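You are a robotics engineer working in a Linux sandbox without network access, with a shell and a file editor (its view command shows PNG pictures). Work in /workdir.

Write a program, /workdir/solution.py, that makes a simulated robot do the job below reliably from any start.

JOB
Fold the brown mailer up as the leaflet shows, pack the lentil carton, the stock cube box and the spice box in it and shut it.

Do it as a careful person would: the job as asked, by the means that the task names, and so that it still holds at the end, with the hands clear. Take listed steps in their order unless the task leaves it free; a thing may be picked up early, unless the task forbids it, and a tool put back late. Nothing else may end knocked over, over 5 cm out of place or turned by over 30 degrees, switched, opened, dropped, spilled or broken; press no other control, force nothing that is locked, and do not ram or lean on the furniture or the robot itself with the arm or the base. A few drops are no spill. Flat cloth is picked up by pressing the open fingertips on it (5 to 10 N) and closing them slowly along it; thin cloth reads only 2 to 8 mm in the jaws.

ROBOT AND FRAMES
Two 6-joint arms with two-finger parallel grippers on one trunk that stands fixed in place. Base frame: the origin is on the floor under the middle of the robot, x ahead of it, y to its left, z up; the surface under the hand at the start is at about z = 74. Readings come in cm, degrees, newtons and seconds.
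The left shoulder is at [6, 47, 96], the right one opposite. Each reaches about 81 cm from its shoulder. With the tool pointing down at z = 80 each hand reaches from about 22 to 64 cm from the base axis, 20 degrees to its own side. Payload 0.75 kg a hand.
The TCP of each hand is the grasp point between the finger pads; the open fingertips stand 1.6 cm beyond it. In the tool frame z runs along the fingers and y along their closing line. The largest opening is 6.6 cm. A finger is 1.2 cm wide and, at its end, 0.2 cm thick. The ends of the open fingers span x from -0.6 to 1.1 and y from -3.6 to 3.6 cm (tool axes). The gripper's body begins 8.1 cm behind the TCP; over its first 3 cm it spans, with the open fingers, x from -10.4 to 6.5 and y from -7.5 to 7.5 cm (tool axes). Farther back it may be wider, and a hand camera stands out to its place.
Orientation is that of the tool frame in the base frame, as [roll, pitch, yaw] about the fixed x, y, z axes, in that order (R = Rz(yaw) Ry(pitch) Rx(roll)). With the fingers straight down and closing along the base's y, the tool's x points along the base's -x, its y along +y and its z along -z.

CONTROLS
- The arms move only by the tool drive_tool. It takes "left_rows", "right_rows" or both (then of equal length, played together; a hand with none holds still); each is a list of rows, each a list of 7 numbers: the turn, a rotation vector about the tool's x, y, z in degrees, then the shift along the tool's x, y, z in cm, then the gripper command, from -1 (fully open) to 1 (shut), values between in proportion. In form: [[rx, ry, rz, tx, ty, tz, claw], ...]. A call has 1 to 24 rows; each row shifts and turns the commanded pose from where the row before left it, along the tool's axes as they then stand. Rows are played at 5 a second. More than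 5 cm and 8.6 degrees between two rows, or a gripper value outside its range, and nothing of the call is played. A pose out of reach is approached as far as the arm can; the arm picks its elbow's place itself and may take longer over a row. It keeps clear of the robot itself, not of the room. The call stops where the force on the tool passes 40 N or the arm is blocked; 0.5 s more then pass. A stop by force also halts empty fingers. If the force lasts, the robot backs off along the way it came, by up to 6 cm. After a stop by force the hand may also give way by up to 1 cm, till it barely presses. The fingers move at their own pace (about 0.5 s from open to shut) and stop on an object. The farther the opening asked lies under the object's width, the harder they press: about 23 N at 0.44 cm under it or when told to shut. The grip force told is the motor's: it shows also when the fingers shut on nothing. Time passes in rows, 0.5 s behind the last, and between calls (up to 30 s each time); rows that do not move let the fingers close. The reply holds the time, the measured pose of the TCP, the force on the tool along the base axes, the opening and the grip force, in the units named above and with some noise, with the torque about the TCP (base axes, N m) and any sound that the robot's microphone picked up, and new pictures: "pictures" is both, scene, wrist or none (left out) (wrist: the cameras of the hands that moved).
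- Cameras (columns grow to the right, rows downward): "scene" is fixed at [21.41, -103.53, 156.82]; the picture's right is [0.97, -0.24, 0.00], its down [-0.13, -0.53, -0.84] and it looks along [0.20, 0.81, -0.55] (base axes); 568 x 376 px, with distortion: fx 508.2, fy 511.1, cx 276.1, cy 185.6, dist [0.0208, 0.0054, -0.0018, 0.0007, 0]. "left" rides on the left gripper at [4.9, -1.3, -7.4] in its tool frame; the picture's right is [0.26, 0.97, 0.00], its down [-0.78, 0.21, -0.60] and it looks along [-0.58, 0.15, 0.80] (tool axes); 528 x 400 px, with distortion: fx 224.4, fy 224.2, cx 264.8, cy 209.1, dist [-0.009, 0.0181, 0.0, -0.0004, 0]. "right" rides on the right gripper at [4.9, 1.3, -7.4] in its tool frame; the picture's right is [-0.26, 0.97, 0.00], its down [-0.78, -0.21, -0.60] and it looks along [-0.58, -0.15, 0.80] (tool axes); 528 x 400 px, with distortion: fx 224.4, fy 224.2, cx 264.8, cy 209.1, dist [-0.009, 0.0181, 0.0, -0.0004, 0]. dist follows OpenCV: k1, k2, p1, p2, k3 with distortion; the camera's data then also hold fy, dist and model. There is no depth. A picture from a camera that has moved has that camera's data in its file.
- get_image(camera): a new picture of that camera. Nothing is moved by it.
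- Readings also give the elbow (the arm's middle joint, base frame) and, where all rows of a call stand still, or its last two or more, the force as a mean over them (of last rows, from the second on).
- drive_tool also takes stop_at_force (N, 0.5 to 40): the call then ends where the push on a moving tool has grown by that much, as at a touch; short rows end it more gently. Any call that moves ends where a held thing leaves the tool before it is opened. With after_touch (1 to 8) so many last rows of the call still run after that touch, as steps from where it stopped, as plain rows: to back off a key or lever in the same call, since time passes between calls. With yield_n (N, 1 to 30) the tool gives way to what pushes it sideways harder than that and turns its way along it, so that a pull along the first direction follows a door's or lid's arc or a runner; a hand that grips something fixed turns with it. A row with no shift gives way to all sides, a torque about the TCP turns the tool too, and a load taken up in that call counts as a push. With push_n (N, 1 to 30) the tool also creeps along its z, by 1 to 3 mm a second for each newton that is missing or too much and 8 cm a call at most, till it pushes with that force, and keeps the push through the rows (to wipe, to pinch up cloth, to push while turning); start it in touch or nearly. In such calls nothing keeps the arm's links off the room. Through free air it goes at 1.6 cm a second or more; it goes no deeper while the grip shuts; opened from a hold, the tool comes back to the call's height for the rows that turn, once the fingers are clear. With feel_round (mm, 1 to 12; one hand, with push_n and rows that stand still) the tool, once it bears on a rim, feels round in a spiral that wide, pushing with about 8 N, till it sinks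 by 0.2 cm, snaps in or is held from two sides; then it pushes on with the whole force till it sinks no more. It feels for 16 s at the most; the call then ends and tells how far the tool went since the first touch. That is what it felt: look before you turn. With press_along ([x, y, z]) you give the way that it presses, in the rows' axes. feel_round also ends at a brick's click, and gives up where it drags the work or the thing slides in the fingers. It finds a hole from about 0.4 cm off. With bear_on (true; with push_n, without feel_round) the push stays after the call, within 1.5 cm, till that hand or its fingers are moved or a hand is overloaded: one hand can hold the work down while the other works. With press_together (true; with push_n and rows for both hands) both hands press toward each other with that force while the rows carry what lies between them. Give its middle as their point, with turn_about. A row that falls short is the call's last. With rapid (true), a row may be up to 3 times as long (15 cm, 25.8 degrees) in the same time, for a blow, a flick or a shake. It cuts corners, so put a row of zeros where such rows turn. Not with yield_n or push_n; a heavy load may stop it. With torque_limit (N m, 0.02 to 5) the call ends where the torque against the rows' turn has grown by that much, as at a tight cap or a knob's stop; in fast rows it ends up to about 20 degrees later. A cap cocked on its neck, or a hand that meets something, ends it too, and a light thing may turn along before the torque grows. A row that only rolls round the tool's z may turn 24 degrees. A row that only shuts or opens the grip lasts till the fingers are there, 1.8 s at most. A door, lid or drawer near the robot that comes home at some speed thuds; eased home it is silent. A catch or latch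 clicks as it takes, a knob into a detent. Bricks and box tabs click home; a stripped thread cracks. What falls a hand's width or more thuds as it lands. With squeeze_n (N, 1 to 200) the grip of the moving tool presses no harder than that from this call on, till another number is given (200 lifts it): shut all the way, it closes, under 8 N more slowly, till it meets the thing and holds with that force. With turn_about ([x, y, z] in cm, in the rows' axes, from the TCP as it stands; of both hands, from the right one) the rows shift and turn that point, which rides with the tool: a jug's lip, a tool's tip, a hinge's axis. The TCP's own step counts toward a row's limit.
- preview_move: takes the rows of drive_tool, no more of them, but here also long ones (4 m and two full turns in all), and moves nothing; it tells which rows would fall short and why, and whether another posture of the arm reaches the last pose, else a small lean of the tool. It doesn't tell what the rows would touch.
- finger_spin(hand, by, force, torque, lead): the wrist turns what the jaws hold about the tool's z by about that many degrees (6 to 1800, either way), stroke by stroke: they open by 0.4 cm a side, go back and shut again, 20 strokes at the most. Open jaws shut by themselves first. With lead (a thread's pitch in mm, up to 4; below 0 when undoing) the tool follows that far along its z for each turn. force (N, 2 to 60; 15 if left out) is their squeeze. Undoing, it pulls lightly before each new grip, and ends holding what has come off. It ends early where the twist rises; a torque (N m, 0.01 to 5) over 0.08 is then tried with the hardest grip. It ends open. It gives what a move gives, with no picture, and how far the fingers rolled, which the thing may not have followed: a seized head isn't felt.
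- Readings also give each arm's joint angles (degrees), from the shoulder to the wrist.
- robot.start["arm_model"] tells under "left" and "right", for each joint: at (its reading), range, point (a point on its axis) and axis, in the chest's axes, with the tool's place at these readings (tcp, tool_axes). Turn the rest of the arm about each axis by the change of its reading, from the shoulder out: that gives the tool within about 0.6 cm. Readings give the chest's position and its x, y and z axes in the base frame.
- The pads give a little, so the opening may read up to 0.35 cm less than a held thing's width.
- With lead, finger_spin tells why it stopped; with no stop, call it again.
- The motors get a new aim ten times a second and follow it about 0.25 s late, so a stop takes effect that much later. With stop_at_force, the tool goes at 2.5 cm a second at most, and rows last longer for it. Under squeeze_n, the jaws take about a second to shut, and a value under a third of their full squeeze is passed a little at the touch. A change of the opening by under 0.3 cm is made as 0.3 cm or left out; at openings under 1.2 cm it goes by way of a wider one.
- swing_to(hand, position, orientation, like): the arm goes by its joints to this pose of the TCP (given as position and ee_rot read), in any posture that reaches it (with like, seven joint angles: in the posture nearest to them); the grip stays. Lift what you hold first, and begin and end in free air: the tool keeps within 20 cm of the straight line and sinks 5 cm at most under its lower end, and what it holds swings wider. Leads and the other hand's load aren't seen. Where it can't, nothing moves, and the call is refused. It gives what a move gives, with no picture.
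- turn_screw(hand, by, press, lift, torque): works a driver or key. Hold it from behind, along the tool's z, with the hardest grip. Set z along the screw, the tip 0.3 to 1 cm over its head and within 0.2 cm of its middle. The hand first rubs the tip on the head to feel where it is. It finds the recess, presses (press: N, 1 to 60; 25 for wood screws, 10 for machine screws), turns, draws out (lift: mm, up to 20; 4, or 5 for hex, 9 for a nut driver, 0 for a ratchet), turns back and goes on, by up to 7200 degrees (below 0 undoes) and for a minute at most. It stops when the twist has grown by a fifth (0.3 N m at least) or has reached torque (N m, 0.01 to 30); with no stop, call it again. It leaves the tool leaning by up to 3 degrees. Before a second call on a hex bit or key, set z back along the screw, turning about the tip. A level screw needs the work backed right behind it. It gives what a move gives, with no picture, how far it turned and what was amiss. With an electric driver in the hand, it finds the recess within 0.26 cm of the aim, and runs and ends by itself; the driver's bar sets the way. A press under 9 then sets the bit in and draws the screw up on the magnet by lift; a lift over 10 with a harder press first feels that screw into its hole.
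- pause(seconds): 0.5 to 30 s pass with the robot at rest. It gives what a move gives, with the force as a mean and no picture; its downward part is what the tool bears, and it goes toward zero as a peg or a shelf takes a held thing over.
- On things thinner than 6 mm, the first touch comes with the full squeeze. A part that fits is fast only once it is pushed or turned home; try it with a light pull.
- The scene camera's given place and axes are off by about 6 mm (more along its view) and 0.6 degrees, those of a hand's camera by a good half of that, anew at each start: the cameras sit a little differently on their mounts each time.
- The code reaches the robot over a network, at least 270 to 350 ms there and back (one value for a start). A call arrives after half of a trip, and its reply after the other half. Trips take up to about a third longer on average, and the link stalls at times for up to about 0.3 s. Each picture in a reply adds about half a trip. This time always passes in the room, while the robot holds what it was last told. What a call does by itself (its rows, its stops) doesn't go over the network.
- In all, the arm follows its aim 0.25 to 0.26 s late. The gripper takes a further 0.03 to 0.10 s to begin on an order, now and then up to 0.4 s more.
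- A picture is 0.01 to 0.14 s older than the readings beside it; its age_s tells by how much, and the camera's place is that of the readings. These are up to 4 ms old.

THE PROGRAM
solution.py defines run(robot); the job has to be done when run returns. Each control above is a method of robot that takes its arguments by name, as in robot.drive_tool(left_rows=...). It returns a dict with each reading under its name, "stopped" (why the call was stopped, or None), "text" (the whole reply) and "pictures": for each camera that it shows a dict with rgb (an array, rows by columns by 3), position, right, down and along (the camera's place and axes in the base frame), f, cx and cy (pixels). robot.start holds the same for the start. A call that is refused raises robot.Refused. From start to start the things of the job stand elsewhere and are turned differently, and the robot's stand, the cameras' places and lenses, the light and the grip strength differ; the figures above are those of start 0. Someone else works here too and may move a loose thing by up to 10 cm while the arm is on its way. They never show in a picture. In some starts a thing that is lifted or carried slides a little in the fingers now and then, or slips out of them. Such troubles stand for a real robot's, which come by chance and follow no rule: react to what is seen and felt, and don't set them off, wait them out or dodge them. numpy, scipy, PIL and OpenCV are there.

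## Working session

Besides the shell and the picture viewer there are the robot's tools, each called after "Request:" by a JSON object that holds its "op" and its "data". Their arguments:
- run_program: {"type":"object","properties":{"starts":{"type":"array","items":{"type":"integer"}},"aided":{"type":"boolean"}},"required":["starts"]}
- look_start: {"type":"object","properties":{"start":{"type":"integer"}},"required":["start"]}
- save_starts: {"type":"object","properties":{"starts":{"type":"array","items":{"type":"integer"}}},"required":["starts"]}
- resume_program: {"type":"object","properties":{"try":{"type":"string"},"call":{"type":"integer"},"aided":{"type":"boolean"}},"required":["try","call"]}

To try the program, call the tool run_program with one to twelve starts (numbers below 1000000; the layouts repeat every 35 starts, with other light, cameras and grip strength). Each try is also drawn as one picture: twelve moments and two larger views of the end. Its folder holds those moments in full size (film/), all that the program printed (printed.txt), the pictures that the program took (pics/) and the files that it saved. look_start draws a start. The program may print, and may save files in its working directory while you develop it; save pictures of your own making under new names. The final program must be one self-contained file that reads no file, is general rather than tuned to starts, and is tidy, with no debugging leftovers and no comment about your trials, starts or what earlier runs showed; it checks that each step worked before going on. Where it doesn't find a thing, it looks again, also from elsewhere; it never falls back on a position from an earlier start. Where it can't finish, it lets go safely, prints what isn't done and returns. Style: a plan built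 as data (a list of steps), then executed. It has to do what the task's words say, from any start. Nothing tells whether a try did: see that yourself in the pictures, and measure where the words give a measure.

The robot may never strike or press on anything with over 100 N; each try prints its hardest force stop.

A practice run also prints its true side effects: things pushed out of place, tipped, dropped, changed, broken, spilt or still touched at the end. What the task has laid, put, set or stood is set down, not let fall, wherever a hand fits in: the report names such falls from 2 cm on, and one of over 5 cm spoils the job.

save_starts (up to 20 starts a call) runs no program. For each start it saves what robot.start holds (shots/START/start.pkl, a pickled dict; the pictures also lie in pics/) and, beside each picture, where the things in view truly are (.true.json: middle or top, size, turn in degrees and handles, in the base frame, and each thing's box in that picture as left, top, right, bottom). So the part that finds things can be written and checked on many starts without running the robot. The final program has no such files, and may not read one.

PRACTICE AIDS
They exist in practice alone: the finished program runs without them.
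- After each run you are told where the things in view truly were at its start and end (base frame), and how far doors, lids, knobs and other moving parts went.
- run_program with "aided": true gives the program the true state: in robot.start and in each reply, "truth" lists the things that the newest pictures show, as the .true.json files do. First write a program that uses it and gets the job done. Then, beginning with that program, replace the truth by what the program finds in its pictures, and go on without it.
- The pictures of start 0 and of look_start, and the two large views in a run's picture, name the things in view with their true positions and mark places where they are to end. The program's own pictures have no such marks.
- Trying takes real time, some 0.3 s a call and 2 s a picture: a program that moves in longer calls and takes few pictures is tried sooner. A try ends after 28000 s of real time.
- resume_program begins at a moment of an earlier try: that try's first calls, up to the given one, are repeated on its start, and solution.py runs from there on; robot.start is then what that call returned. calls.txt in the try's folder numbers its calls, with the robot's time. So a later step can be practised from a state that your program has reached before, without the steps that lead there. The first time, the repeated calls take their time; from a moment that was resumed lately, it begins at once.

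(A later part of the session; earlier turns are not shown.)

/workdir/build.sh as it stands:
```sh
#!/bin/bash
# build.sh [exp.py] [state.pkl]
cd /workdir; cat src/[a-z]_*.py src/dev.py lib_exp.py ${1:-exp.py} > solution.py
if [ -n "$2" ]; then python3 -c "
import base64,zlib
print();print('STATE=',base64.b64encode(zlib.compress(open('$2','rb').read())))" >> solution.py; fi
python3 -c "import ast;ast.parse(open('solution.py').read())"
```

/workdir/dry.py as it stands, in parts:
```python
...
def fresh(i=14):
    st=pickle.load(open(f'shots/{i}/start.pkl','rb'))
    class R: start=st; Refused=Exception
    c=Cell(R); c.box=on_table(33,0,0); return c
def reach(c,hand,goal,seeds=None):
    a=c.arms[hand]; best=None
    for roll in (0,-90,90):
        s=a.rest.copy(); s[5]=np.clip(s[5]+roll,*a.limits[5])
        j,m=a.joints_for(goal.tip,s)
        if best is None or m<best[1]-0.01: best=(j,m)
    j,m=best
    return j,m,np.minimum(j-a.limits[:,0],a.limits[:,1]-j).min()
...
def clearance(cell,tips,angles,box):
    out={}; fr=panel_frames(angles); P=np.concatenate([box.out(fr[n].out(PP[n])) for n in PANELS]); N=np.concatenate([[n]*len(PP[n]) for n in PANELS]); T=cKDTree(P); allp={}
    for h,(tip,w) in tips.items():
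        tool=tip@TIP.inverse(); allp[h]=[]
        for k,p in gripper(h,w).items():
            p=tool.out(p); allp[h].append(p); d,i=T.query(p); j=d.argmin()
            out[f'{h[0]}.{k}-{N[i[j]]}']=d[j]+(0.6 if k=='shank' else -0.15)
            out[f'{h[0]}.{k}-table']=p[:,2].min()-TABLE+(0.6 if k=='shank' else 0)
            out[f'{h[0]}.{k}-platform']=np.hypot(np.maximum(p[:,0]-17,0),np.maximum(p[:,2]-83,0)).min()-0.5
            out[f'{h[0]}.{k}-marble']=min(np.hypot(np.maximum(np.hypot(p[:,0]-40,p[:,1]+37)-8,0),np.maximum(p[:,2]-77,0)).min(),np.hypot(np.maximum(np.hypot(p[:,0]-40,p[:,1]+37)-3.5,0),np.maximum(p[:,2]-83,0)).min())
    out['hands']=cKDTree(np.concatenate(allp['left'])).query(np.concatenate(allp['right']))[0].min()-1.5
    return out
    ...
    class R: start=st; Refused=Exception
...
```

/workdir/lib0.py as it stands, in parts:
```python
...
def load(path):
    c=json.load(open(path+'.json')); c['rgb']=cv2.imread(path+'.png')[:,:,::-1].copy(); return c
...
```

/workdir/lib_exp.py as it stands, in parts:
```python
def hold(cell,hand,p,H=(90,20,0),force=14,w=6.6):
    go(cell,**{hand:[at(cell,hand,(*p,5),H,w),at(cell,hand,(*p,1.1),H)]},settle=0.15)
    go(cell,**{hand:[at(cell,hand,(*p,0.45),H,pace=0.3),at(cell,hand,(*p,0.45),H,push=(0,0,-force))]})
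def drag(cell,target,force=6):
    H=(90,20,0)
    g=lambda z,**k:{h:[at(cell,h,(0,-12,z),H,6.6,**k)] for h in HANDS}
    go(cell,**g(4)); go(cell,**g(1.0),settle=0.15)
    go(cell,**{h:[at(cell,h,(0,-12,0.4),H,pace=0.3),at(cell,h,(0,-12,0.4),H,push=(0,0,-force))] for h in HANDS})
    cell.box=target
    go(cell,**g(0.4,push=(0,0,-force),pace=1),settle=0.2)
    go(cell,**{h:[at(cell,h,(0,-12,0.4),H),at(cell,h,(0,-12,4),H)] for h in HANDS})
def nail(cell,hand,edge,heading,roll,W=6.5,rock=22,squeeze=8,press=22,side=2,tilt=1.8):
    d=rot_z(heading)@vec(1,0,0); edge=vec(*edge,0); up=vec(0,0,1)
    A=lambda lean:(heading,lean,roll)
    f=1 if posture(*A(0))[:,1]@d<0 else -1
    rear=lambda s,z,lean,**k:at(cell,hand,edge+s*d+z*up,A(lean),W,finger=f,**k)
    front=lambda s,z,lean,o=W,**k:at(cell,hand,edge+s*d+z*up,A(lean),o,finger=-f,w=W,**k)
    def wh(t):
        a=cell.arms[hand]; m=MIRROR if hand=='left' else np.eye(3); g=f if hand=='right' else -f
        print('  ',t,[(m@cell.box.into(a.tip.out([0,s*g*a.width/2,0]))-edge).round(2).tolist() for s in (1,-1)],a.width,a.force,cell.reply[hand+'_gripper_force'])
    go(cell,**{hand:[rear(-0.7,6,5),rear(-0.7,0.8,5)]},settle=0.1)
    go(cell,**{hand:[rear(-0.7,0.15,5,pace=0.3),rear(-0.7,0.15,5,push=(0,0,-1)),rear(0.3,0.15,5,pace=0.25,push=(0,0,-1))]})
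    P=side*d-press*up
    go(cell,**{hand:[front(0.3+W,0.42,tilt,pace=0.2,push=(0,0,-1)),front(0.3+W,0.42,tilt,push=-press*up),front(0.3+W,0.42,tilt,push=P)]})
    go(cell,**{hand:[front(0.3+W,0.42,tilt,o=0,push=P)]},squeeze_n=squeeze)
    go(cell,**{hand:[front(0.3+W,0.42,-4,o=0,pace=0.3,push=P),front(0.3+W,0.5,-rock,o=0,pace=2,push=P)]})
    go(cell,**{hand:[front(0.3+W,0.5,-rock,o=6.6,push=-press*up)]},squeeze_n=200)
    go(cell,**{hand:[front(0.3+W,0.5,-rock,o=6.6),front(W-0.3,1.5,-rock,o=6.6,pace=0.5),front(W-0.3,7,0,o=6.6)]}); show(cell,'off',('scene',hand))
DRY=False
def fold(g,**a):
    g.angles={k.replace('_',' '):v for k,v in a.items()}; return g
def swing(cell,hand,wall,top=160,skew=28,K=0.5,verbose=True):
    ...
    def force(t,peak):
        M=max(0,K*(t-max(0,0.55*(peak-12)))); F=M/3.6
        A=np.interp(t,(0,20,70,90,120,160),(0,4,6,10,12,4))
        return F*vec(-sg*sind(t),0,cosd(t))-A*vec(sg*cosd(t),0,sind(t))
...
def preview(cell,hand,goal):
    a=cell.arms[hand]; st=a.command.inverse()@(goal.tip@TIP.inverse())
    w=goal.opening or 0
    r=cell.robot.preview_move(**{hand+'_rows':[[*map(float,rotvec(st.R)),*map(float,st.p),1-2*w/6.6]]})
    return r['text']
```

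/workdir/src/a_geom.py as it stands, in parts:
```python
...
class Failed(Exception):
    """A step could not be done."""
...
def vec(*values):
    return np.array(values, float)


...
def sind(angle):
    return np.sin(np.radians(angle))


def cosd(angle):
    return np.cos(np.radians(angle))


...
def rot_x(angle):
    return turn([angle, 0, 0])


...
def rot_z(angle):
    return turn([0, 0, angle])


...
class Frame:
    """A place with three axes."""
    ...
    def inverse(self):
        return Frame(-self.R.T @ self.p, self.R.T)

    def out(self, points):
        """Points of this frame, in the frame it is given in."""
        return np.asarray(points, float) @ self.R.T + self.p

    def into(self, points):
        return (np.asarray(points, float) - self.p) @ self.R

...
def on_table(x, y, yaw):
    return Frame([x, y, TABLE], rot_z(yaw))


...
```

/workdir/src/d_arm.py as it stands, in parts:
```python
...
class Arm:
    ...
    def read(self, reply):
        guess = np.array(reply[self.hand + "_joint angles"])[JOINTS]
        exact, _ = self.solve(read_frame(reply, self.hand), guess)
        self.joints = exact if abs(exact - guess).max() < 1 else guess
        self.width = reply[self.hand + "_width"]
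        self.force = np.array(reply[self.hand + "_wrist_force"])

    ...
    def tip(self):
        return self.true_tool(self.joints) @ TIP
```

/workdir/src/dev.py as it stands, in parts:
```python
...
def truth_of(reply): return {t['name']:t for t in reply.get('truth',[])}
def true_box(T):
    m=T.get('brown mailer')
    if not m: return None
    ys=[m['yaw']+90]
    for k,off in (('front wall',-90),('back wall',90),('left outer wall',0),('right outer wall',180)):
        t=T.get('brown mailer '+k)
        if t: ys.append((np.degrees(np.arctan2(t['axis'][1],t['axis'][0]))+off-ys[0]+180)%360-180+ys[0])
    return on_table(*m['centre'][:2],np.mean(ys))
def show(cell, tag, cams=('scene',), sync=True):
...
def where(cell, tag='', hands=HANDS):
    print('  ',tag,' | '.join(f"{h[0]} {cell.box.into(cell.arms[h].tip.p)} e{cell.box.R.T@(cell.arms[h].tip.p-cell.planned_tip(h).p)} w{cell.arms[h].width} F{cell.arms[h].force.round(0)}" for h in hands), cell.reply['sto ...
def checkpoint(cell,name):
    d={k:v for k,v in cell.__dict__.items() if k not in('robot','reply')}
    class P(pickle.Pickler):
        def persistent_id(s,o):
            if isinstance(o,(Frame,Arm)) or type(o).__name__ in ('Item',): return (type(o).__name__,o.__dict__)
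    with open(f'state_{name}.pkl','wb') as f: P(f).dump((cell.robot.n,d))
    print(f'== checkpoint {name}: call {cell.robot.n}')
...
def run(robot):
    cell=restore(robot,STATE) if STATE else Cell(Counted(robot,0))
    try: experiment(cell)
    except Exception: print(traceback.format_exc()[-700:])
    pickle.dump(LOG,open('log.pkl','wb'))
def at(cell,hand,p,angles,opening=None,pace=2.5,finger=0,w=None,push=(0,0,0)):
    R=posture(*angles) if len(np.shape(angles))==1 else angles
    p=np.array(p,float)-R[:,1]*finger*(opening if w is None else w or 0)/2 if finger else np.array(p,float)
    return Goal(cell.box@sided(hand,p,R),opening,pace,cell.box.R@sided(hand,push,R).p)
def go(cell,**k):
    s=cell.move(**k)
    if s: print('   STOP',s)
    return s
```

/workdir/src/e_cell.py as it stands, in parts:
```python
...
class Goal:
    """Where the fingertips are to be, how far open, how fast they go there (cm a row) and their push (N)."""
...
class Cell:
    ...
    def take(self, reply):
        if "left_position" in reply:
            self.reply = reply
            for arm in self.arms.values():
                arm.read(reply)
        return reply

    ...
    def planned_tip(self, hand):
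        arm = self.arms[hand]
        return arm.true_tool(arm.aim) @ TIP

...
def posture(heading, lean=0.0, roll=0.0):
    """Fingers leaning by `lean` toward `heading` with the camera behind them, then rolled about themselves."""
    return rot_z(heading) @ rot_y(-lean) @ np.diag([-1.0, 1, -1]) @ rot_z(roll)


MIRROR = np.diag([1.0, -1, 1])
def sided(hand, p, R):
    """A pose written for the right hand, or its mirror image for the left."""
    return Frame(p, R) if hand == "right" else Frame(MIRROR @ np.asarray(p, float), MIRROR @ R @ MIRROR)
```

```bash
cd /workdir && cat > exp.py <<'EOF'
def experiment(cell):
    L=lambda *a,**k:at(cell,'left',*a,**k); R=lambda *a,**k:at(cell,'right',*a,**k)
    go(cell,left=[L((0,-25,12),(90,10,0))],right=[R((0,-9,9),(0,0,-45),6.1)])
    cell.box=on_table(0,0,0)
    for y,z,ang in [(-7,0.3,(0,0,-90)),(-7,0.3,(0,5,-90)),(-7,0.3,(0,-10,-90)),(-7,1.8,(0,30,-90)),(-7,2,(0,45,-90)),(-7,2,(30,40,-90)),(-7,2,(60,45,-90)),(-7,2,(90,45,-90)),(-7,5,(0,30,-90)),(-7,8,(0,45,-90)),(-7,3,(60,45,0)),(-7,3,(90,45,0))]:
        lo,hi=18,42; why=''
        for _ in range(6):
            x=(lo+hi)/2; t=preview(cell,'right',R((x,y,z),ang,6.1))
            if 'every row' not in t: lo=x; why=t[40:90]
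            else: hi=x
        print(y,z,ang,hi,'' if 'body' in why else why)
EOF
./build.sh exp.py runs/011_start14/state_drag.pkl; python3 -c "
import pickle
s=pickle.load(open('shots/14/start.pkl','rb')); print([k for k in s]); print(s['arm_model']['right'].keys()); print(s['text'][:300])"
```

```text
['stopped', 'text', 'time_s', 'left_position', 'left_ee_rot', 'left_wrist_force', 'left_moment', 'left_width', 'left_gripper_force', 'left_joint angles', 'left_elbow', 'right_position', 'right_ee_rot', 'right_wrist_force', 'right_moment', 'right_width', 'right_gripper_force', 'right_joint angles', 'right_elbow', 'chest position', 'chest axes', 'pictures', 'arm_model']
dict_keys(['at', 'range', 'point', 'axis', 'slides', 'tcp', 'tool_axes'])
time_s: 0.0
left_position: [32.57, 13.62, 101.76]
left_ee_rot: [179.3, -0.6, 179.9]
left_wrist_force: [-0.1, 0.0, -0.4]
left_moment: [-0.01, 0.0, 0.02]
left_width: 6.59
left_gripper_force: 0.0
left_joint angles: [51.5, 14.0, 0.0, 79.6, 0.0, 87.3, 51.3]
left_elbow: [14.1, 36.8, 123.72]
right_position
```

Request:
{"op": "resume_program", "data": {"try": "runs/011_start14", "call": 46}}

```text
start 14: the program ran to its end; ended at 81 s after 73 calls; force stops 0; side effects: none; picture: runs/021_start14/film.png
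truly, at the start (base frame, cm): brown mailer middle [30.8, -5.0, 74.1], turned -89.0 degrees; lentil carton middle [47.6, 31.2, 74.9], turned -108.0 degrees; brown mailer inside top [31.2, -5.0, 74.3], turned -89.0 degrees; stock cube box middle [53.2, 22.5, 74.9], turned -101.0 degrees; spice box middle [52.0, -25.6, 74.9], turned -78.0 degrees; brown mailer left inner wall middle [30.5, 14.2, 74.1], turned to 0.0 degrees (shut 90.0, open 0.0); brown mailer left wall top middle [30.5, 11.0, 74.1], turned to 0.0 degrees (shut 90.0, open 0.0); brown mailer back wall middle [39.6, -4.8, 74.1], turned to -0.0 degrees (shut 90.0, open 0.0); brown mailer right outer wall middle [31.1, -17.7, 74.1], turned to -0.0 degrees (shut 90.0, open 0.0); brown mailer left outer wall middle [30.6, 7.8, 74.1], turned to -0.0 degrees (shut 90.0, open 0.0); brown mailer right back ear middle [39.7, -16.9, 74.1], turned to 0.0 degrees (shut 90.0, open 0.0); brown mailer left back ear middle [39.3, 7.3, 74.1], turned to 0.0 degrees (shut 90.0, open 0.0); brown mailer right wall top middle [31.1, -21.0, 74.1], turned to 0.0 degrees (shut 90.0, open 0.0); brown mailer front wall middle [22.1, -5.1, 74.1], turned to 0.0 degrees (shut 90.0, open 0.0); brown mailer right front ear middle [22.4, -17.2, 74.1], turned to -0.0 degrees (shut 90.0, open 0.0); brown mailer left front ear middle [21.9, 7.0, 74.1], turned to -0.0 degrees (shut 90.0, open 0.0)
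truly, at the end (base frame, cm): brown mailer middle [32.2, 0.0, 74.2], turned -91.0 degrees; lentil carton middle [47.6, 31.2, 74.9], turned -108.0 degrees; brown mailer inside top [32.6, 0.0, 74.3], turned -91.0 degrees; stock cube box middle [53.2, 22.5, 74.9], turned -101.0 degrees; spice box middle [52.0, -25.6, 74.9], turned -78.0 degrees; brown mailer right outer wall middle [31.9, -12.7, 74.1], turned to -0.0 degrees (shut 90.0, open 0.0); brown mailer right wall top middle [31.8, -15.9, 74.2], turned to 0.4 degrees (shut 90.0, open 0.0); brown mailer right back ear middle [40.6, -12.2, 74.2], turned to 0.1 degrees (shut 90.0, open 0.0); brown mailer right front ear middle [23.3, -11.9, 74.2], turned to 0.1 degrees (shut 90.0, open 0.0); brown mailer left inner wall middle [32.6, 19.2, 74.2], turned to -0.0 degrees (shut 90.0, open 0.0); brown mailer right inner wall middle [31.8, -19.1, 74.2], turned to -0.0 degrees (shut 90.0, open 0.0); brown mailer back wall middle [41.0, -0.1, 74.2], turned to 0.0 degrees (shut 90.0, open 0.0); brown mailer left wall top middle [32.5, 16.0, 74.2], turned to 0.4 degrees (shut 90.0, open 0.0); brown mailer front wall middle [23.4, 0.2, 74.2], turned to 0.1 degrees (shut 90.0, open 0.0); brown mailer left outer wall middle [32.4, 12.8, 74.1], turned to -0.0 degrees (shut 90.0, open 0.0); brown mailer right lid wing middle [49.5, -11.2, 74.2], turned to 0.0 degrees (shut 90.0, open 0.0)
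truly, parts that move: brown mailer left inner wall turns from 90 (shut) to 0 (open) degrees: 0 at the start, 0 to 0 on the way, -0 at the end; brown mailer left wall top turns from 90 (shut) to 0 (open) degrees: 0 at the start, 0 to 0.4 on the way, 0.4 at the end; brown mailer back wall turns from 90 (shut) to 0 (open) degrees: -0 at the start, -0 to -0 on the way, 0 at the end; brown mailer right outer wall turns from 90 (shut) to 0 (open) degrees: -0 at the start, -0 to -0 on the way, -0 at the end; brown mailer left outer wall turns from 90 (shut) to 0 (open) degrees: -0 at the start, -0 to -0 on the way, -0 at the end; brown mailer right back ear turns from 90 (shut) to 0 (open) degrees: 0 at the start, 0 to 0.1 on the way, 0.1 at the end; brown mailer left back ear turns from 90 (shut) to 0 (open) degrees: 0 at the start, 0 to 0 on the way, 0 at the end; brown mailer right wall top turns from 90 (shut) to 0 (open) degrees: 0 at the start, 0 to 0.4 on the way, 0.4 at the end
-7 0.3 (0, 0, -90) 23.25 
-7 0.3 (0, 5, -90) 25.875 
-7 0.3 (0, -10, -90) 22.125 
-7 1.8 (0, 30, -90) 29.625 
-7 2 (0, 45, -90) 30.75 
-7 2 (30, 40, -90) 30.0 
-7 2 (60, 45, -90) 42 1: the arm can't take that pose from this posture;
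-7 2 (90, 45, -90) 42 1: joint 6 at its end (1 is at the shoulder); shor
-7 5 (0, 30, -90) 26.25 
-7 8 (0, 45, -90) 26.25 
-7 3 (60, 45, 0) 28.875 1: the arm can't take that pose from this posture;
-7 3 (90, 45, 0) 24.75
```

```bash
cd /workdir && sed -i "s/np.hypot(np.maximum(p\[:,0\]-17,0),np.maximum(p\[:,2\]-83,0)).min()-0.5/np.maximum(p[:,0]-16.5,p[:,2]-84.3).min()+0.8/" dry.py && cat >> lib_exp.py <<'EOF'
def lift_off(cell,hand,*then):
    t=cell.planned_tip(hand)
    return go(cell,**{hand:[Goal(t),Goal(Frame(t.p+(0,0,1.5),t.R)),*then]})
def shove(cell,hand,target,force=7):
    "the holding hand slides the mailer"
    t=cell.planned_tip(hand); push=cell.arms[hand].push
    go(cell,**{hand:[Goal(t,push=(0,0,-force)),Goal(target@cell.box.inverse()@t,pace=0.7,push=(0,0,-force))]},settle=0.2); cell.box=target
    go(cell,**{hand:[Goal(cell.planned_tip(hand),push=push)]})
def plough_front(cell,y=-4.5,r=4.7,top=172):
    hand='right'; m=lambda *g,**k:go(cell,**{hand:list(g)},**k)
    f=1 if posture(0,0,-90)[0,1]<0 else -1
    T=lambda x,z,lean,W,**k:at(cell,hand,(x,y,z),(0,lean,-90),W,finger=f,**k)
    def A(t,lean,W,r=r,F=0,**k):
        n=vec(sind(t),0,cosd(t)); p=vec(-5.9-r*cosd(t),0,0.15+r*sind(t))-0.2*n
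        return fold(T(p[0],p[2],lean,W,push=F*n,**k),front=t+(12 if t<50 else 0))
    m(T(-9,9,20,6.6),T(-12.3,4,30,6.6),T(-12.3,1.2,32,6.6)); m(T(-12.2,0.6,32,6.6,pace=0.3),settle=0.15); where(cell,'pre',[hand]); show(cell,'pre',(hand,),False)
    m(T(-10.6,0.6,32,6.6,pace=0.4),*[A(t,32,6.6,F=1.5,pace=0.5) for t in (15,25,35,45)]); where(cell,45); show(cell,45,('scene',hand),False)
    m(*[A(t,32,6.6,F=3,pace=0.8) for t in (60,75,90)],*[A(90,30,W,F=4,pace=0.8) for W in (5.5,4.4,3.3,2.2,1.1,0)],*[A(t,28,0,r=4.3,F=5,pace=0.8) for t in (105,120)]); where(cell,120); show(cell,120,('scene',hand),False)
    lift_off(cell,'left',at(cell,'left',(-1,-12,10),(70,35,0)),at(cell,'left',(-2,-22,12),(80,30,0)))
    m(*[A(t,22,0,r=4.3,F=7,pace=0.8) for t in np.linspace(135,top,4)]); where(cell,top,[hand]); show(cell,top,('scene',hand),False)
    m(*[A(t,25,0,r=4.3,pace=1.5) for t in (150,125,100,75)],fold(T(-9,7,25,0),front=85)); show(cell,'rel',('scene',hand))
EOF
cat > exp.py <<'EOF'
def experiment(cell):
    L=lambda *a,**k:at(cell,'left',*a,**k); R=lambda *a,**k:at(cell,'right',*a,**k)
    for _ in range(2): drag(cell,on_table(33.8,1.5,14)); show(cell,'drag')
    go(cell,left=[L((0,-25,12),(90,10,0))],right=[R((-3,-9,9),(45,0,-45)),R((-7,-7,8),(0,0,-90))])
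    nail(cell,'right',(-11.68,-7.5),0,-90,W=6.1,rock=42,squeeze=10,press=25)
    go(cell,right=[R((-3,-15,9),(45,0,0)),R((0,-19,9),(90,0,90))])
    nail(cell,'right',(0,-21.97),90,90,W=6.1,rock=45,squeeze=10,press=25)
    go(cell,right=[R((0,-20,12),(90,10,0))],left=[L((0,-20,10),(90,0,90))])
    nail(cell,'left',(0,-21.97),90,90,W=6.1,rock=45,squeeze=10,press=25)
    go(cell,left=[L((8,-13,8),(90,0,90))])
    nail(cell,'left',(8.6,-15.03),90,90,W=6.15,rock=40,squeeze=9,press=22)
    checkpoint(cell,'ear')
    hold(cell,'right',(-3,0),(70,35,0),w=5,force=20); where(cell,'hold',['right'])
    swing(cell,'left','back'); cell.angles={'back':79,'front':15,'left inner':18,'right inner':18}
    go(cell,left=[Goal(Frame(cell.planned_tip('left').p+(-3,4,4),cell.planned_tip('left').R))])
    cell.swing('left',L((-2,-20,14),(80,30,0)).tip)
    checkpoint(cell,'back')
    go(cell,left=[L((0,-6,10),(55,35,0))])
    hold(cell,'left',(0.3,-3),(55,35,0),w=5,force=18); shove(cell,'left',on_table(37.5,1.5,14)); show(cell,'shove')
    go(cell,right=[R((-7,-12,10),(40,25,-40))])
    plough_front(cell)
    checkpoint(cell,'front')
EOF
./build.sh exp.py runs/011_start14/state_drag.pkl && python3 dry.py q | grep -v "l.shank-left back ear"
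```

```text
  dry l 8 j [ 50  70  35 -14 114  63] tip [ 8.6 10.9  2.6] 
  dry l 1 j [ 50  70  35 -14 114  63] tip [ 8.6 10.9  2.6] 
  dry l 10 j [ 57  37 106 -69  12  84] tip [3.9 2.1 0.4] l.rail-left wing:-0.1@1 l.shank-lid:0.7@2
  dry r 9 j [ 72  34 105 -51  39  10] tip [-9.5 -4.5  2.9] hands:0.8@1 r.rail-platform:0.3@3
  dry r 3 j [ 72  35 105 -52  38  11] tip [-9.4 -4.5  2.3] r.rail-platform:0.1@0 hands:0.6@1
  dry r 13 j [ 69  33 101 -46  40   1] tip [-6.6 -4.5  5.1] r.rail-platform:0.3@0 hands:-0.7@1 r.shank-front:0.8@1 l.cam-front:0.0@5
  dry r 16 j [ 65  37  94 -37  40 -12] tip [-3.9 -4.5  4. ] l.cam-left front ear:-0.1@10 hands:-1.4@10 l.shank-front:0.7@11 l.cam-front:0.0@2 l.rail-front:0.9@3
  dry l 17 j [ 36  -4 140  42  24 -64] tip [-2. 22. 12.] l.shank-front:0.7@2 l.cam-left front ear:0.5@1 hands:-1.4@2
  dry r 11 j [ 69  29 100 -32  44 -13] tip [-9.  -4.5  7. ] r.shank-front:0.9@4
dry ok
```

```bash
cd /workdir && cat > s1.py <<'EOF'
from dry import *
import itertools
c=fresh(); c.box=on_table(38,1.5,14)
base={'back':79,'left inner':18,'right inner':18}
def pusher(y,side,roll,lean):
    R=rot_x(side)@posture(0,lean,roll); f=1 if R[0,1]<0 else -1; out=[]
    for t,W in ((0,5),(30,4),(60,0),(90,0),(120,0)):
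        p=(-12.3,y,0.6) if t==0 else (-5.9-4.6*cosd(t)-0.2*sind(t),y,0.15+4.6*sind(t)-0.2*cosd(t))
        out.append((at(c,'right',p,R,W,finger=f),W,max(t,15)))
    return out
res=[]
for side,roll,lean in itertools.product((15,30),(90,-90),(25,32)):
    P=pusher(-6,side,roll,lean); far=at(c,'left',(0,-40,20),(90,0,0)).tip
    w=[min(((d,n) for n,d in clearance(c,{'right':(g.tip,W),'left':(far,0)},{**base,'front':t},c.box).items() if 'shank-front' not in n and 'shank-table' not in n)) for g,W,t in P]
    print(side,roll,lean,[f'{n} {d:.1f}' for d,n in w if d<1.5],[tuple(np.round(reach(c,'right',g)[1:]).astype(int).tolist()) for g,_,_ in P])
P=pusher(-6,30,90,28)
for x,y,h,l,r in itertools.product((-0.5,1),(-1,-4),(75,90),(20,30,40),(0,180)):
    g=at(c,'left',(x,y,0.45),(h,l,r),4)
    w=min(min((d,n,t) for n,d in clearance(c,{'right':(p.tip,W),'left':(g.tip,4)},{**base,'front':t},c.box).items() if n[0]!='r' and 'shank-floor' not in n and 'shank-table' not in n) for p,W,t in P[2:])
    res.append((round(w[0],1),w[1:],x,y,h,l,r,np.round(reach(c,'left',g)[1:])))
for r in sorted(res,key=lambda r:-r[0])[:6]: print(r)
EOF
python3 s1.py
```

```text
15 90 25 [] [(7, 0), (2, 0), (1, 0), (0, 10), (0, 17)]
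15 90 32 ['r.rail-platform 0.7'] [(20, 0), (16, 0), (14, 0), (10, 0), (8, 0)]
15 -90 25 [] [(0, 41), (0, 42), (0, 43), (0, 42), (0, 39)]
15 -90 32 ['r.rail-platform 0.5'] [(0, 41), (0, 42), (0, 43), (0, 42), (0, 39)]
30 90 25 [] [(0, 4), (0, 16), (0, 18), (0, 43), (0, 40)]
30 90 32 ['r.rail-platform 1.0'] [(0, 41), (0, 42), (0, 43), (0, 43), (0, 40)]
30 -90 25 [] [(0, 41), (0, 43), (0, 44), (0, 43), (0, 38)]
30 -90 32 ['r.rail-platform 0.9'] [(0, 15), (0, 15), (0, 19), (0, 16), (0, 9)]
(np.float64(0.7), ('l.shank-front', 120), -0.5, -1, 75, 20, 180, array([0., 6.]))
(np.float64(0.7), ('l.shank-front', 120), -0.5, -4, 75, 20, 0, array([ 0., 32.]))
(np.float64(0.7), ('l.shank-front', 120), -0.5, -4, 75, 20, 180, array([0., 9.]))
(np.float64(0.7), ('l.shank-front', 120), -0.5, -4, 75, 30, 180, array([ 0., 33.]))
(np.float64(0.6), ('l.cam-front', 90), -0.5, -1, 75, 20, 0, array([ 0., 28.]))
(np.float64(0.4), ('l.rail-lid', 60), -0.5, -1, 90, 20, 0, array([ 0., 27.]))
```

```bash
cd /workdir && python3 - <<'EOF'
s=open('lib_exp.py').read()
i=s.index('def plough_front(')
s=s[:i]+'''def plough_front(cell,y=-6,r=4.7,top=172,side=25,roll=-90):
    hand='right'; m=lambda *g,**k:go(cell,**{hand:list(g)},**k)
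    f=1 if posture(0,0,roll)[0,1]<0 else -1
    T=lambda x,z,lean,W,**k:at(cell,hand,(x,y,z),rot_x(side)@posture(0,lean,roll),W,finger=f,**k)
    def A(t,lean,W,r=r,F=0,**k):
        n=vec(sind(t),0,cosd(t)); p=vec(-5.9-r*cosd(t),0,0.15+r*sind(t))-0.2*n
        return fold(T(p[0],p[2],lean,W,push=F*n,**k),front=t+(12 if t<50 else 0))
    m(T(-9,9,20,5),T(-12.3,4,30,5),T(-12.3,1.2,30,5)); m(T(-12.2,0.7,30,5,pace=0.3),settle=0.15); where(cell,'pre',[hand]); show(cell,'pre',(hand,),False)
    m(T(-10.6,0.7,30,5,pace=0.4),*[A(t,30,5,F=1.5,pace=0.5) for t in (15,25,35,45)]); where(cell,45); show(cell,45,('scene',hand),False)
    m(*[A(t,30,W,F=3,pace=0.8) for t,W in ((50,4),(55,3),(60,2),(67,1),(75,0),(90,0))],*[A(t,28,0,r=4.3,F=5,pace=0.8) for t in (105,120)]); where(cell,120); show(cell,120,('scene',hand),False)
    lift_off(cell,'left',at(cell,'left',(-0.5,-8,8),(75,25,0)),at(cell,'left',(-2,-22,12),(80,30,0)))
    m(*[A(t,22,0,r=4.3,F=7,pace=0.8) for t in np.linspace(135,top,4)]); where(cell,top,[hand]); show(cell,top,('scene',hand),False)
    m(*[A(t,25,0,r=4.3,pace=1.5) for t in (150,125,100,75)],fold(T(-9,7,25,0),front=85)); show(cell,'rel',('scene',hand))
'''
open('lib_exp.py','w').write(s)
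s=open('exp.py').read()
s=s.replace("L((0,-6,10),(55,35,0))","L((-1,-8,10),(75,25,0))").replace("(0.3,-3),(55,35,0),w=5","(-0.5,-4),(75,25,0),w=4").replace("on_table(37.5,1.5,14)","on_table(38,1.5,14)")
open('exp.py','w').write(s)
EOF
./build.sh exp.py runs/011_start14/state_drag.pkl && python3 dry.py q | grep -v "l.shank-left back ear"
```

```text
  dry l 8 j [ 50  70  35 -14 114  63] tip [ 8.6 10.9  2.6] 
  dry l 1 j [ 50  70  35 -14 114  63] tip [ 8.6 10.9  2.6] 
  dry l 10 j [ 51  37 101  15  20 -20] tip [3.6 3.  0.4] l.rail-lid:-0.1@1 l.rail-left wing:-0.1@1 l.shank-lid:0.7@1 l.shank-back:0.7@2
  dry r 12 j [  59   26  120 -121   10   81] tip [-7.2 -6.5  4.5] r.shank-front:0.8@1
  dry r 11 j [ 55  30 112 -61   6  17] tip [-3.9 -6.   4. ] l.cam-left front ear:0.3@6 r.shank-front:0.8@5 l.shank-front:0.7@7
  dry l 16 j [ 35  -3 139  42  25 -64] tip [-2. 22. 12.] l.shank-front:0.8@1 l.cam-left front ear:0.9@1
  dry r 11 j [ 59  21 119 -22   9 -18] tip [-9. -6.  7.] r.shank-front:0.7@4
dry ok
```

```bash
cd /workdir && sed -i 's/top=172,side=25,roll=-90/top=172,side=10,roll=-90/' lib_exp.py && ./build.sh exp.py runs/011_start14/state_drag.pkl && python3 dry.py q | grep -v "l.shank-left back ear" | tail -n +4;  sed -i 's/top=172,side=10,roll=-90/top=172,side=10,roll=90/' lib_exp.py && sed -i 's/R((-7,-12,10),(40,25,-40))/R((-7,-12,10),(40,25,40))/' exp.py && ./build.sh exp.py runs/011_start14/state_drag.pkl && python3 dry.py q | grep -v "l.shank-left back ear" | tail -n +4
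```

```text
  dry r 8 j [ 67  29 115 -62  24  23] tip [-10.1  -6.2   2.4] r.rail-platform:0.9@3
  dry r 2 j [ 67  30 115 -64  24  25] tip [-10.   -6.2   1.9] r.rail-platform:0.8@1
  dry r 12 j [ 64  28 111 -51  25   7] tip [-7.2 -6.2  4.6] r.shank-front:0.8@1
  dry r 11 j [ 60  32 104 -38  26  -9] tip [-3.9 -6.   4. ] l.cam-left front ear:0.3@6 l.shank-front:0.7@7 hands:-0.2@8
  dry l 16 j [ 35  -3 139  42  25 -64] tip [-2. 22. 12.] l.shank-front:0.8@1 l.cam-left front ear:0.9@1 hands:-0.8@2
  dry r 11 j [ 64  24 110 -31  29 -12] tip [-9. -6.  7.] r.shank-front:0.8@4
dry ok
FAILED the right hand cannot reach [29.7 -7.  79.2]
```

```bash
cd /workdir && sed -i 's/y=-6,r=4.7,top=172,side=10,roll=90/y=-7,r=4.7,top=172,side=14,roll=-90/' lib_exp.py && sed -i 's/R((-7,-12,10),(40,25,40))/R((-7,-12,10),(40,25,-40))/; s/(-0.5,-4),(75,25,0)/(-0.5,-5),(78,25,0)/' exp.py && ./build.sh exp.py runs/011_start14/state_drag.pkl && python3 dry.py q | grep -v "l.shank-left back ear" | tail -n +4
```

```text
  dry r 12 j [ 62  27 115 -58  19  15] tip [-7.2 -7.3  4.5] r.shank-front:0.7@1
  dry r 11 j [ 58  30 108 -39  19  -7] tip [-3.9 -7.   4. ] l.shank-front:0.7@7 l.cam-left front ear:0.5@6
  dry l 16 j [ 35  -3 139  42  25 -64] tip [-2. 22. 12.] l.shank-front:0.7@1
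  dry r 11 j [ 62  22 115 -30  23 -12] tip [-9. -7.  7.] r.shank-front:0.8@4
dry ok
```

Request:
{"op": "resume_program", "data": {"try": "runs/011_start14", "call": 46, "aided": true}}

```text
start 14: the program ran to its end; ended at 190 s after 77 calls; force stops 2, the hardest at 41 N; side effects: soup box back is still touched; soup box left back ear is still touched; picture: runs/022_start14/film.png
truly, at the start (base frame, cm): brown mailer middle [30.8, -5.0, 74.1], turned -89.0 degrees; lentil carton middle [47.6, 31.2, 74.9], turned -108.0 degrees; brown mailer inside top [31.2, -5.0, 74.3], turned -89.0 degrees; stock cube box middle [53.2, 22.5, 74.9], turned -101.0 degrees; spice box middle [52.0, -25.6, 74.9], turned -78.0 degrees; brown mailer left inner wall middle [30.5, 14.2, 74.1], turned to 0.0 degrees (shut 90.0, open 0.0); brown mailer left wall top middle [30.5, 11.0, 74.1], turned to 0.0 degrees (shut 90.0, open 0.0); brown mailer back wall middle [39.6, -4.8, 74.1], turned to -0.0 degrees (shut 90.0, open 0.0); brown mailer right outer wall middle [31.1, -17.7, 74.1], turned to -0.0 degrees (shut 90.0, open 0.0); brown mailer left outer wall middle [30.6, 7.8, 74.1], turned to -0.0 degrees (shut 90.0, open 0.0); brown mailer right back ear middle [39.7, -16.9, 74.1], turned to 0.0 degrees (shut 90.0, open 0.0); brown mailer left back ear middle [39.3, 7.3, 74.1], turned to 0.0 degrees (shut 90.0, open 0.0); brown mailer right wall top middle [31.1, -21.0, 74.1], turned to 0.0 degrees (shut 90.0, open 0.0); brown mailer front wall middle [22.1, -5.1, 74.1], turned to 0.0 degrees (shut 90.0, open 0.0); brown mailer right front ear middle [22.4, -17.2, 74.1], turned to -0.0 degrees (shut 90.0, open 0.0); brown mailer left front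 ear middle [21.9, 7.0, 74.1], turned to -0.0 degrees (shut 90.0, open 0.0)
truly, at the end (base frame, cm): brown mailer middle [37.3, 2.8, 74.2], turned -74.0 degrees; lentil carton middle [47.6, 31.2, 74.9], turned -108.0 degrees; brown mailer inside top [37.6, 2.9, 74.3], turned -74.0 degrees; stock cube box middle [53.6, 24.2, 74.9], turned -93.0 degrees; spice box middle [52.0, -25.6, 74.9], turned -78.0 degrees; brown mailer left back ear middle [42.4, 16.8, 74.1], turned to 0.1 degrees (shut 90.0, open 0.0); brown mailer left lid wing middle [51.3, 18.0, 74.2], turned to 0.1 degrees (shut 90.0, open 0.0); brown mailer left outer wall middle [33.8, 15.1, 74.2], turned to 0.7 degrees (shut 90.0, open 0.0); brown mailer left wall top middle [33.0, 18.2, 74.2], turned to -1.0 degrees (shut 90.0, open 0.0); brown mailer left inner wall middle [32.2, 21.2, 75.1], turned to 17.6 degrees (shut 90.0, open 0.0); brown mailer back wall middle [45.8, 5.2, 74.1], turned to -0.0 degrees (shut 90.0, open 0.0); brown mailer right inner wall middle [42.4, -15.5, 75.1], turned to 17.4 degrees (shut 90.0, open 0.0); brown mailer right wall top middle [41.5, -12.6, 74.2], turned to 0.2 degrees (shut 90.0, open 0.0); brown mailer lid middle [54.1, 7.5, 74.2], turned to 0.5 degrees (shut 90.0, open 0.0); brown mailer right outer wall middle [40.7, -9.5, 74.2], turned to 0.4 degrees (shut 90.0, open 0.0); brown mailer left front ear middle [25.7, 12.2, 74.2], turned to 0.5 degrees (shut 90.0, open 0.0)
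truly, parts that move: brown mailer left inner wall turns from 90 (shut) to 0 (open) degrees: 0 at the start, -0.1 to 44.6 on the way, 17.6 at the end; brown mailer left wall top turns from 90 (shut) to 0 (open) degrees: 0 at the start, -1.9 to 4.1 on the way, -1 at the end; brown mailer back wall turns from 90 (shut) to 0 (open) degrees: -0 at the start, -0.2 to -0 on the way, -0 at the end; brown mailer right outer wall turns from 90 (shut) to 0 (open) degrees: -0 at the start, -0.2 to 0.4 on the way, 0.4 at the end; brown mailer left outer wall turns from 90 (shut) to 0 (open) degrees: -0 at the start, -0.2 to 0.7 on the way, 0.7 at the end; brown mailer right back ear turns from 90 (shut) to 0 (open) degrees: 0 at the start, 0 to 0.2 on the way, 0.2 at the end; brown mailer left back ear turns from 90 (shut) to 0 (open) degrees: 0 at the start, 0 to 0.2 on the way, 0.1 at the end; brown mailer right wall top turns from 90 (shut) to 0 (open) degrees: 0 at the start, 0 to 4.5 on the way, 0.2 at the end
[drag] [33.1, 1.4, 74.2] 11.0 
[drag] [32.9, 1.3, 74.2] 12.7 
   STOP stopped in row 1 (right hand): the force on the tool passed its limit at 41 N (the readings are from after the stop); the commanded pose is now the measured one
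[off] [37.7, 2.6, 74.2] 14.3 
[off] [37.4, 2.7, 74.2] 14.4 Ri=17
   STOP stopped in row 1 (left hand): the force on the tool passed its limit at 41 N (the readings are from after the stop); the commanded pose is now the measured one
[off] [37.2, 2.8, 74.1] 15.8 Lt=-1 Li=18 Ri=17
  ~~~~~~~~~~^^^^^^
  File "solution.py", line 912, in experiment
    nail(cell,'left',(8.6,-15.03),90,90,W=6.15,rock=40,squeeze=9,press=22)
    ~~~~^^^^^^^^^^^^^^^^^^^^^^^^^^^^^^^^^^^^^^^^^^^^^^^^^^^^^^^^^^^^^^^^^^
  File "solution.py", line 840, in nail
    go(cell,**{hand:[front(0.3+W,0.42,-4,o=0,pace=0.3,push=P),front(0.3+W,0.5,-rock,o=0,pace=2,push=P)]})
    ~~^^^^^^^^^^^^^^^^^^^^^^^^^^^^^^^^^^^^^^^^^^^^^^^^^^^^^^^^^^^^^^^^^^^^^^^^^^^^^^^^^^^^^^^^^^^^^^^^^^^
  File "solution.py", line 812, in go
    s=cell.move(**k)
  File "solution.py", line 567, in move
    raise Failed(f"the {hand} hand cannot reach {np.round(tip.p, 1)}")
<run_path>.Failed: the left hand cannot reach [43.2 15.8 76.5]
```

```bash
cd /workdir && python3 - <<'EOF'
s=open('lib_exp.py').read()
i=s.index("    go(cell,**{hand:[rear(-0.7,6,5)"); j=s.index("DRY=False")
s=s[:i]+'''    m=lambda *g,**k:go(cell,**{hand:list(g)},**k)
    m(rear(-0.7,6,4),rear(-0.7,0.8,4),settle=0.1); show(cell,'pre',(hand,),False)
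    m(rear(-0.7,0.15,4,pace=0.3),rear(-0.7,0.15,4,push=(0,0,-1)),rear(0.3,0.15,4,pace=0.25,push=(0,0,-1))); wh('touch')
    P=side*d-press*up
    m(front(0.3+W,0.42,tilt,pace=0.2,push=(0,0,-1)),front(0.3+W,0.42,tilt,push=-press*up),front(0.3+W,0.42,tilt,push=P)); wh('press')
    m(front(0.3+W,0.42,tilt,o=0,push=P),squeeze_n=squeeze); wh('squeeze')
    if cell.arms[hand].width>W-0.7 or DRY:
        m(front(0.3+W,0.42,-4,o=0,pace=0.3,push=P),front(0.3+W,0.5,-rock,o=0,pace=2,push=P)); wh('rock'); show(cell,'rock',(hand,),False)
    t=cell.planned_tip(hand); w=min(6.6,cell.arms[hand].width+0.6)
    m(Goal(t,push=-8*up)); m(Goal(Frame(t.p+0.5*up,t.R),w,0.5),squeeze_n=200)
    m(Goal(Frame(t.p+1.5*up-0.6*cell.box.R@sided(hand,d,np.eye(3)).p,t.R),6.6,0.5),front(W-0.3,7,0,o=6.6)); show(cell,'off',('scene',hand))
'''+s[j:]
open('lib_exp.py','w').write(s)
s=open('src/dev.py').read()
s=s.replace("    if s: print('   STOP',s)\n","    if s: print('   STOP',s[:90]); where(cell); show(cell,'stop',('scene','left','right')); raise Failed('stop')\n").replace("traceback.format_exc()[-700:]","[l.strip()[-40:] for l in traceback.format_exc().split('\\n') if 'File' in l or 'Error' in l or 'Failed:' in l][1:]")
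open('src/dev.py','w').write(s)
EOF
cat > exp.py <<'EOF'
def experiment(cell):
    L=lambda *a,**k:at(cell,'left',*a,**k); R=lambda *a,**k:at(cell,'right',*a,**k)
    for _ in range(2): drag(cell,on_table(33.8,1.5,14)); show(cell,'drag')
    go(cell,left=[L((0,-25,12),(90,10,0))],right=[R((-3,-9,9),(45,0,-45)),R((-7,-7,8),(0,0,-90))])
    checkpoint(cell,'drag')
    nail(cell,'right',(-11.68,-7.5),0,-90,W=6.1,rock=42,squeeze=10,press=22,tilt=1.3)
    checkpoint(cell,'fn')
EOF
./build.sh exp.py runs/011_start14/state_drag.pkl && python3 dry.py q
```

```text
dry ok
```

Request:
{"op": "resume_program", "data": {"try": "runs/011_start14", "call": 46, "aided": true}}

```text
start 14: the program ran to its end; ended at 115 s after 40 calls; force stops 0; side effects: none; picture: runs/023_start14/film.png
truly, at the start (base frame, cm): brown mailer middle [30.8, -5.0, 74.1], turned -89.0 degrees; lentil carton middle [47.6, 31.2, 74.9], turned -108.0 degrees; brown mailer inside top [31.2, -5.0, 74.3], turned -89.0 degrees; stock cube box middle [53.2, 22.5, 74.9], turned -101.0 degrees; spice box middle [52.0, -25.6, 74.9], turned -78.0 degrees; brown mailer left inner wall middle [30.5, 14.2, 74.1], turned to 0.0 degrees (shut 90.0, open 0.0); brown mailer left wall top middle [30.5, 11.0, 74.1], turned to 0.0 degrees (shut 90.0, open 0.0); brown mailer back wall middle [39.6, -4.8, 74.1], turned to -0.0 degrees (shut 90.0, open 0.0); brown mailer right outer wall middle [31.1, -17.7, 74.1], turned to -0.0 degrees (shut 90.0, open 0.0); brown mailer left outer wall middle [30.6, 7.8, 74.1], turned to -0.0 degrees (shut 90.0, open 0.0); brown mailer right back ear middle [39.7, -16.9, 74.1], turned to 0.0 degrees (shut 90.0, open 0.0); brown mailer left back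 ear middle [39.3, 7.3, 74.1], turned to 0.0 degrees (shut 90.0, open 0.0); brown mailer right wall top middle [31.1, -21.0, 74.1], turned to 0.0 degrees (shut 90.0, open 0.0); brown mailer front wall middle [22.1, -5.1, 74.1], turned to 0.0 degrees (shut 90.0, open 0.0); brown mailer right front ear middle [22.4, -17.2, 74.1], turned to -0.0 degrees (shut 90.0, open 0.0); brown mailer left front ear middle [21.9, 7.0, 74.1], turned to -0.0 degrees (shut 90.0, open 0.0)
truly, at the end (base frame, cm): brown mailer middle [33.5, 1.5, 74.2], turned -77.0 degrees; lentil carton middle [47.6, 31.2, 74.9], turned -108.0 degrees; brown mailer inside top [33.9, 1.6, 74.3], turned -77.0 degrees; stock cube box middle [53.2, 22.5, 74.9], turned -101.0 degrees; spice box middle [52.0, -25.6, 74.9], turned -78.0 degrees; brown mailer right front ear middle [27.8, -12.2, 74.2], turned to 0.3 degrees (shut 90.0, open 0.0); brown mailer front wall middle [24.9, -0.5, 74.2], turned to 0.1 degrees (shut 90.0, open 0.0); brown mailer right outer wall middle [36.3, -10.9, 74.2], turned to 0.0 degrees (shut 90.0, open 0.0); brown mailer left inner wall middle [29.1, 20.2, 74.2], turned to -0.0 degrees (shut 90.0, open 0.0); brown mailer right wall top middle [37.1, -14.0, 74.2], turned to 0.4 degrees (shut 90.0, open 0.0); brown mailer left wall top middle [29.9, 17.1, 74.2], turned to 0.4 degrees (shut 90.0, open 0.0); brown mailer right inner wall middle [37.8, -17.1, 74.2], turned to -0.0 degrees (shut 90.0, open 0.0); brown mailer left outer wall middle [30.6, 13.9, 74.2], turned to 0.1 degrees (shut 90.0, open 0.0); brown mailer right back ear middle [44.6, -8.3, 74.2], turned to 0.1 degrees (shut 90.0, open 0.0); brown mailer left front ear middle [22.3, 11.4, 74.2], turned to 0.0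 degrees (shut 90.0, open 0.0); brown mailer back wall middle [42.1, 3.5, 74.2], turned to -0.0 degrees (shut 90.0, open 0.0)
truly, parts that move: brown mailer left inner wall turns from 90 (shut) to 0 (open) degrees: 0 at the start, 0 to 0 on the way, -0 at the end; brown mailer left wall top turns from 90 (shut) to 0 (open) degrees: 0 at the start, 0 to 0.4 on the way, 0.4 at the end; brown mailer back wall turns from 90 (shut) to 0 (open) degrees: -0 at the start, -0.1 to -0 on the way, -0 at the end; brown mailer right outer wall turns from 90 (shut) to 0 (open) degrees: -0 at the start, -0 to -0 on the way, 0 at the end; brown mailer left outer wall turns from 90 (shut) to 0 (open) degrees: -0 at the start, -0 to 0.1 on the way, 0.1 at the end; brown mailer right back ear turns from 90 (shut) to 0 (open) degrees: 0 at the start, 0 to 0.1 on the way, 0.1 at the end; brown mailer left back ear turns from 90 (shut) to 0 (open) degrees: 0 at the start, 0 to 0 on the way, 0 at the end; brown mailer right wall top turns from 90 (shut) to 0 (open) degrees: 0 at the start, 0 to 0.4 on the way, 0.4 at the end
[drag] [33.0, 1.4, 74.2] 11.4 
[drag] [33.2, 1.4, 74.2] 12.7 
== checkpoint drag: call 70
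[pre] [33.2, 1.4, 74.2] 12.7 
   touch [[0.36, 0.16, 0.16], [6.45, 0.2, 0.6]] 6.11 [-3.4 -5.8  2.3] 0.3
   press [[0.48, 0.15, 0.15], [6.5, 0.16, 0.3]] 6.02 [-6.3 -8.4 20.4] 0.2
   squeeze [[0.56, 0.19, 0.15], [6.54, 0.17, 0.3]] 5.98 [-7.  -8.2 19.2] 8.4
   rock [[4.55, 0.2, 1.72], [6.03, 0.18, 0.49]] 1.92 [-4.9 -6.2  9. ] 0.0
[rock] [33.3, 1.3, 74.1] 12.8 
[off] [33.5, 1.5, 74.2] 13.3 
== checkpoint fn: call 86
```

```bash
cd /workdir && python3 - <<'EOF'
s=open('lib_exp.py').read()
s+='''def nail_test(cell,hand,edge,heading,roll,W,rock,squeeze,press,tilt,side=2,polls=3):
    d=rot_z(heading)@vec(1,0,0); edge=vec(*edge,0); up=vec(0,0,1)
    A=lambda lean:(heading,lean,roll)
    f=1 if posture(*A(0))[:,1]@d<0 else -1
    rear=lambda s,z,lean,**k:at(cell,hand,edge+s*d+z*up,A(lean),W,finger=f,**k)
    front=lambda s,z,lean,o=W,**k:at(cell,hand,edge+s*d+z*up,A(lean),o,finger=-f,w=W,**k)
    a=cell.arms[hand]; m=lambda *g,**k:go(cell,**{hand:list(g)},**k)
    def z():
        mm=MIRROR if hand=='left' else np.eye(3); g=f if hand=='right' else -f
        return ' '.join('%.2f,%.2f'%((lambda p:(p@d,p[2]))(mm@cell.box.into(a.tip.out([0,s*g*a.width/2,0]))-edge)) for s in (1,-1))+f' w{a.width} F{a.force[2]:.0f}'
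    m(rear(-0.7,2,4),rear(-0.7,0.8,4),settle=0.1)
    m(rear(-0.7,0.1,4,pace=0.3),rear(-0.7,0.1,4,push=(0,0,-1)),rear(0.3,0.1,4,pace=0.25,push=(0,0,-1))); out=[z()]
    P=side*d-press*up
    m(front(0.3+W,0.4,tilt,pace=0.2,push=(0,0,-1)),front(0.3+W,0.4,tilt,push=-press*up),front(0.3+W,0.4,tilt,push=P))
    m(front(0.3+W,0.4,tilt,o=0,push=P),squeeze_n=squeeze); out+=[z()]
    if a.width>W-0.7:
        m(front(0.3+W,0.4,-rock,o=0,pace=2,push=P)); out+=[z()]
        for _ in range(polls):
            if a.width>W-1.5: cell.take(cell.robot.pause(seconds=0.5)); out+=[str(a.width)]
    print((W,squeeze,press,tilt),' | '.join(out))
    t=cell.planned_tip(hand); w=min(6.6,a.width+0.6)
    m(Goal(t,push=-8*up)); m(Goal(Frame(t.p+0.5*up,t.R),w,0.5),squeeze_n=200); m(rear(-0.7,2,4)); 
    T=truth_of(cell.take(cell.robot.get_image(camera='scene'))); cell.box=cell.gauge@true_box(T)
'''
open('lib_exp.py','w').write(s)
EOF
cat > exp.py <<'EOF'
def experiment(cell):
    for W,S,N,t in [(6.1,10,22,1.3),(6.1,10,22,2.3),(6.1,10,22,3.2),(6.1,15,22,2.3),(6.1,20,22,2.3),(6.1,6,22,2.3),(6.1,10,14,2.3),(6.55,10,22,2.1),(6.55,15,22,2.1)]:
        nail_test(cell,'right',(-11.68,-7.5),0,-90,W,9,S,N,t)
EOF
./build.sh exp.py runs/023_start14/state_drag.pkl
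```

```text
(no output)
```

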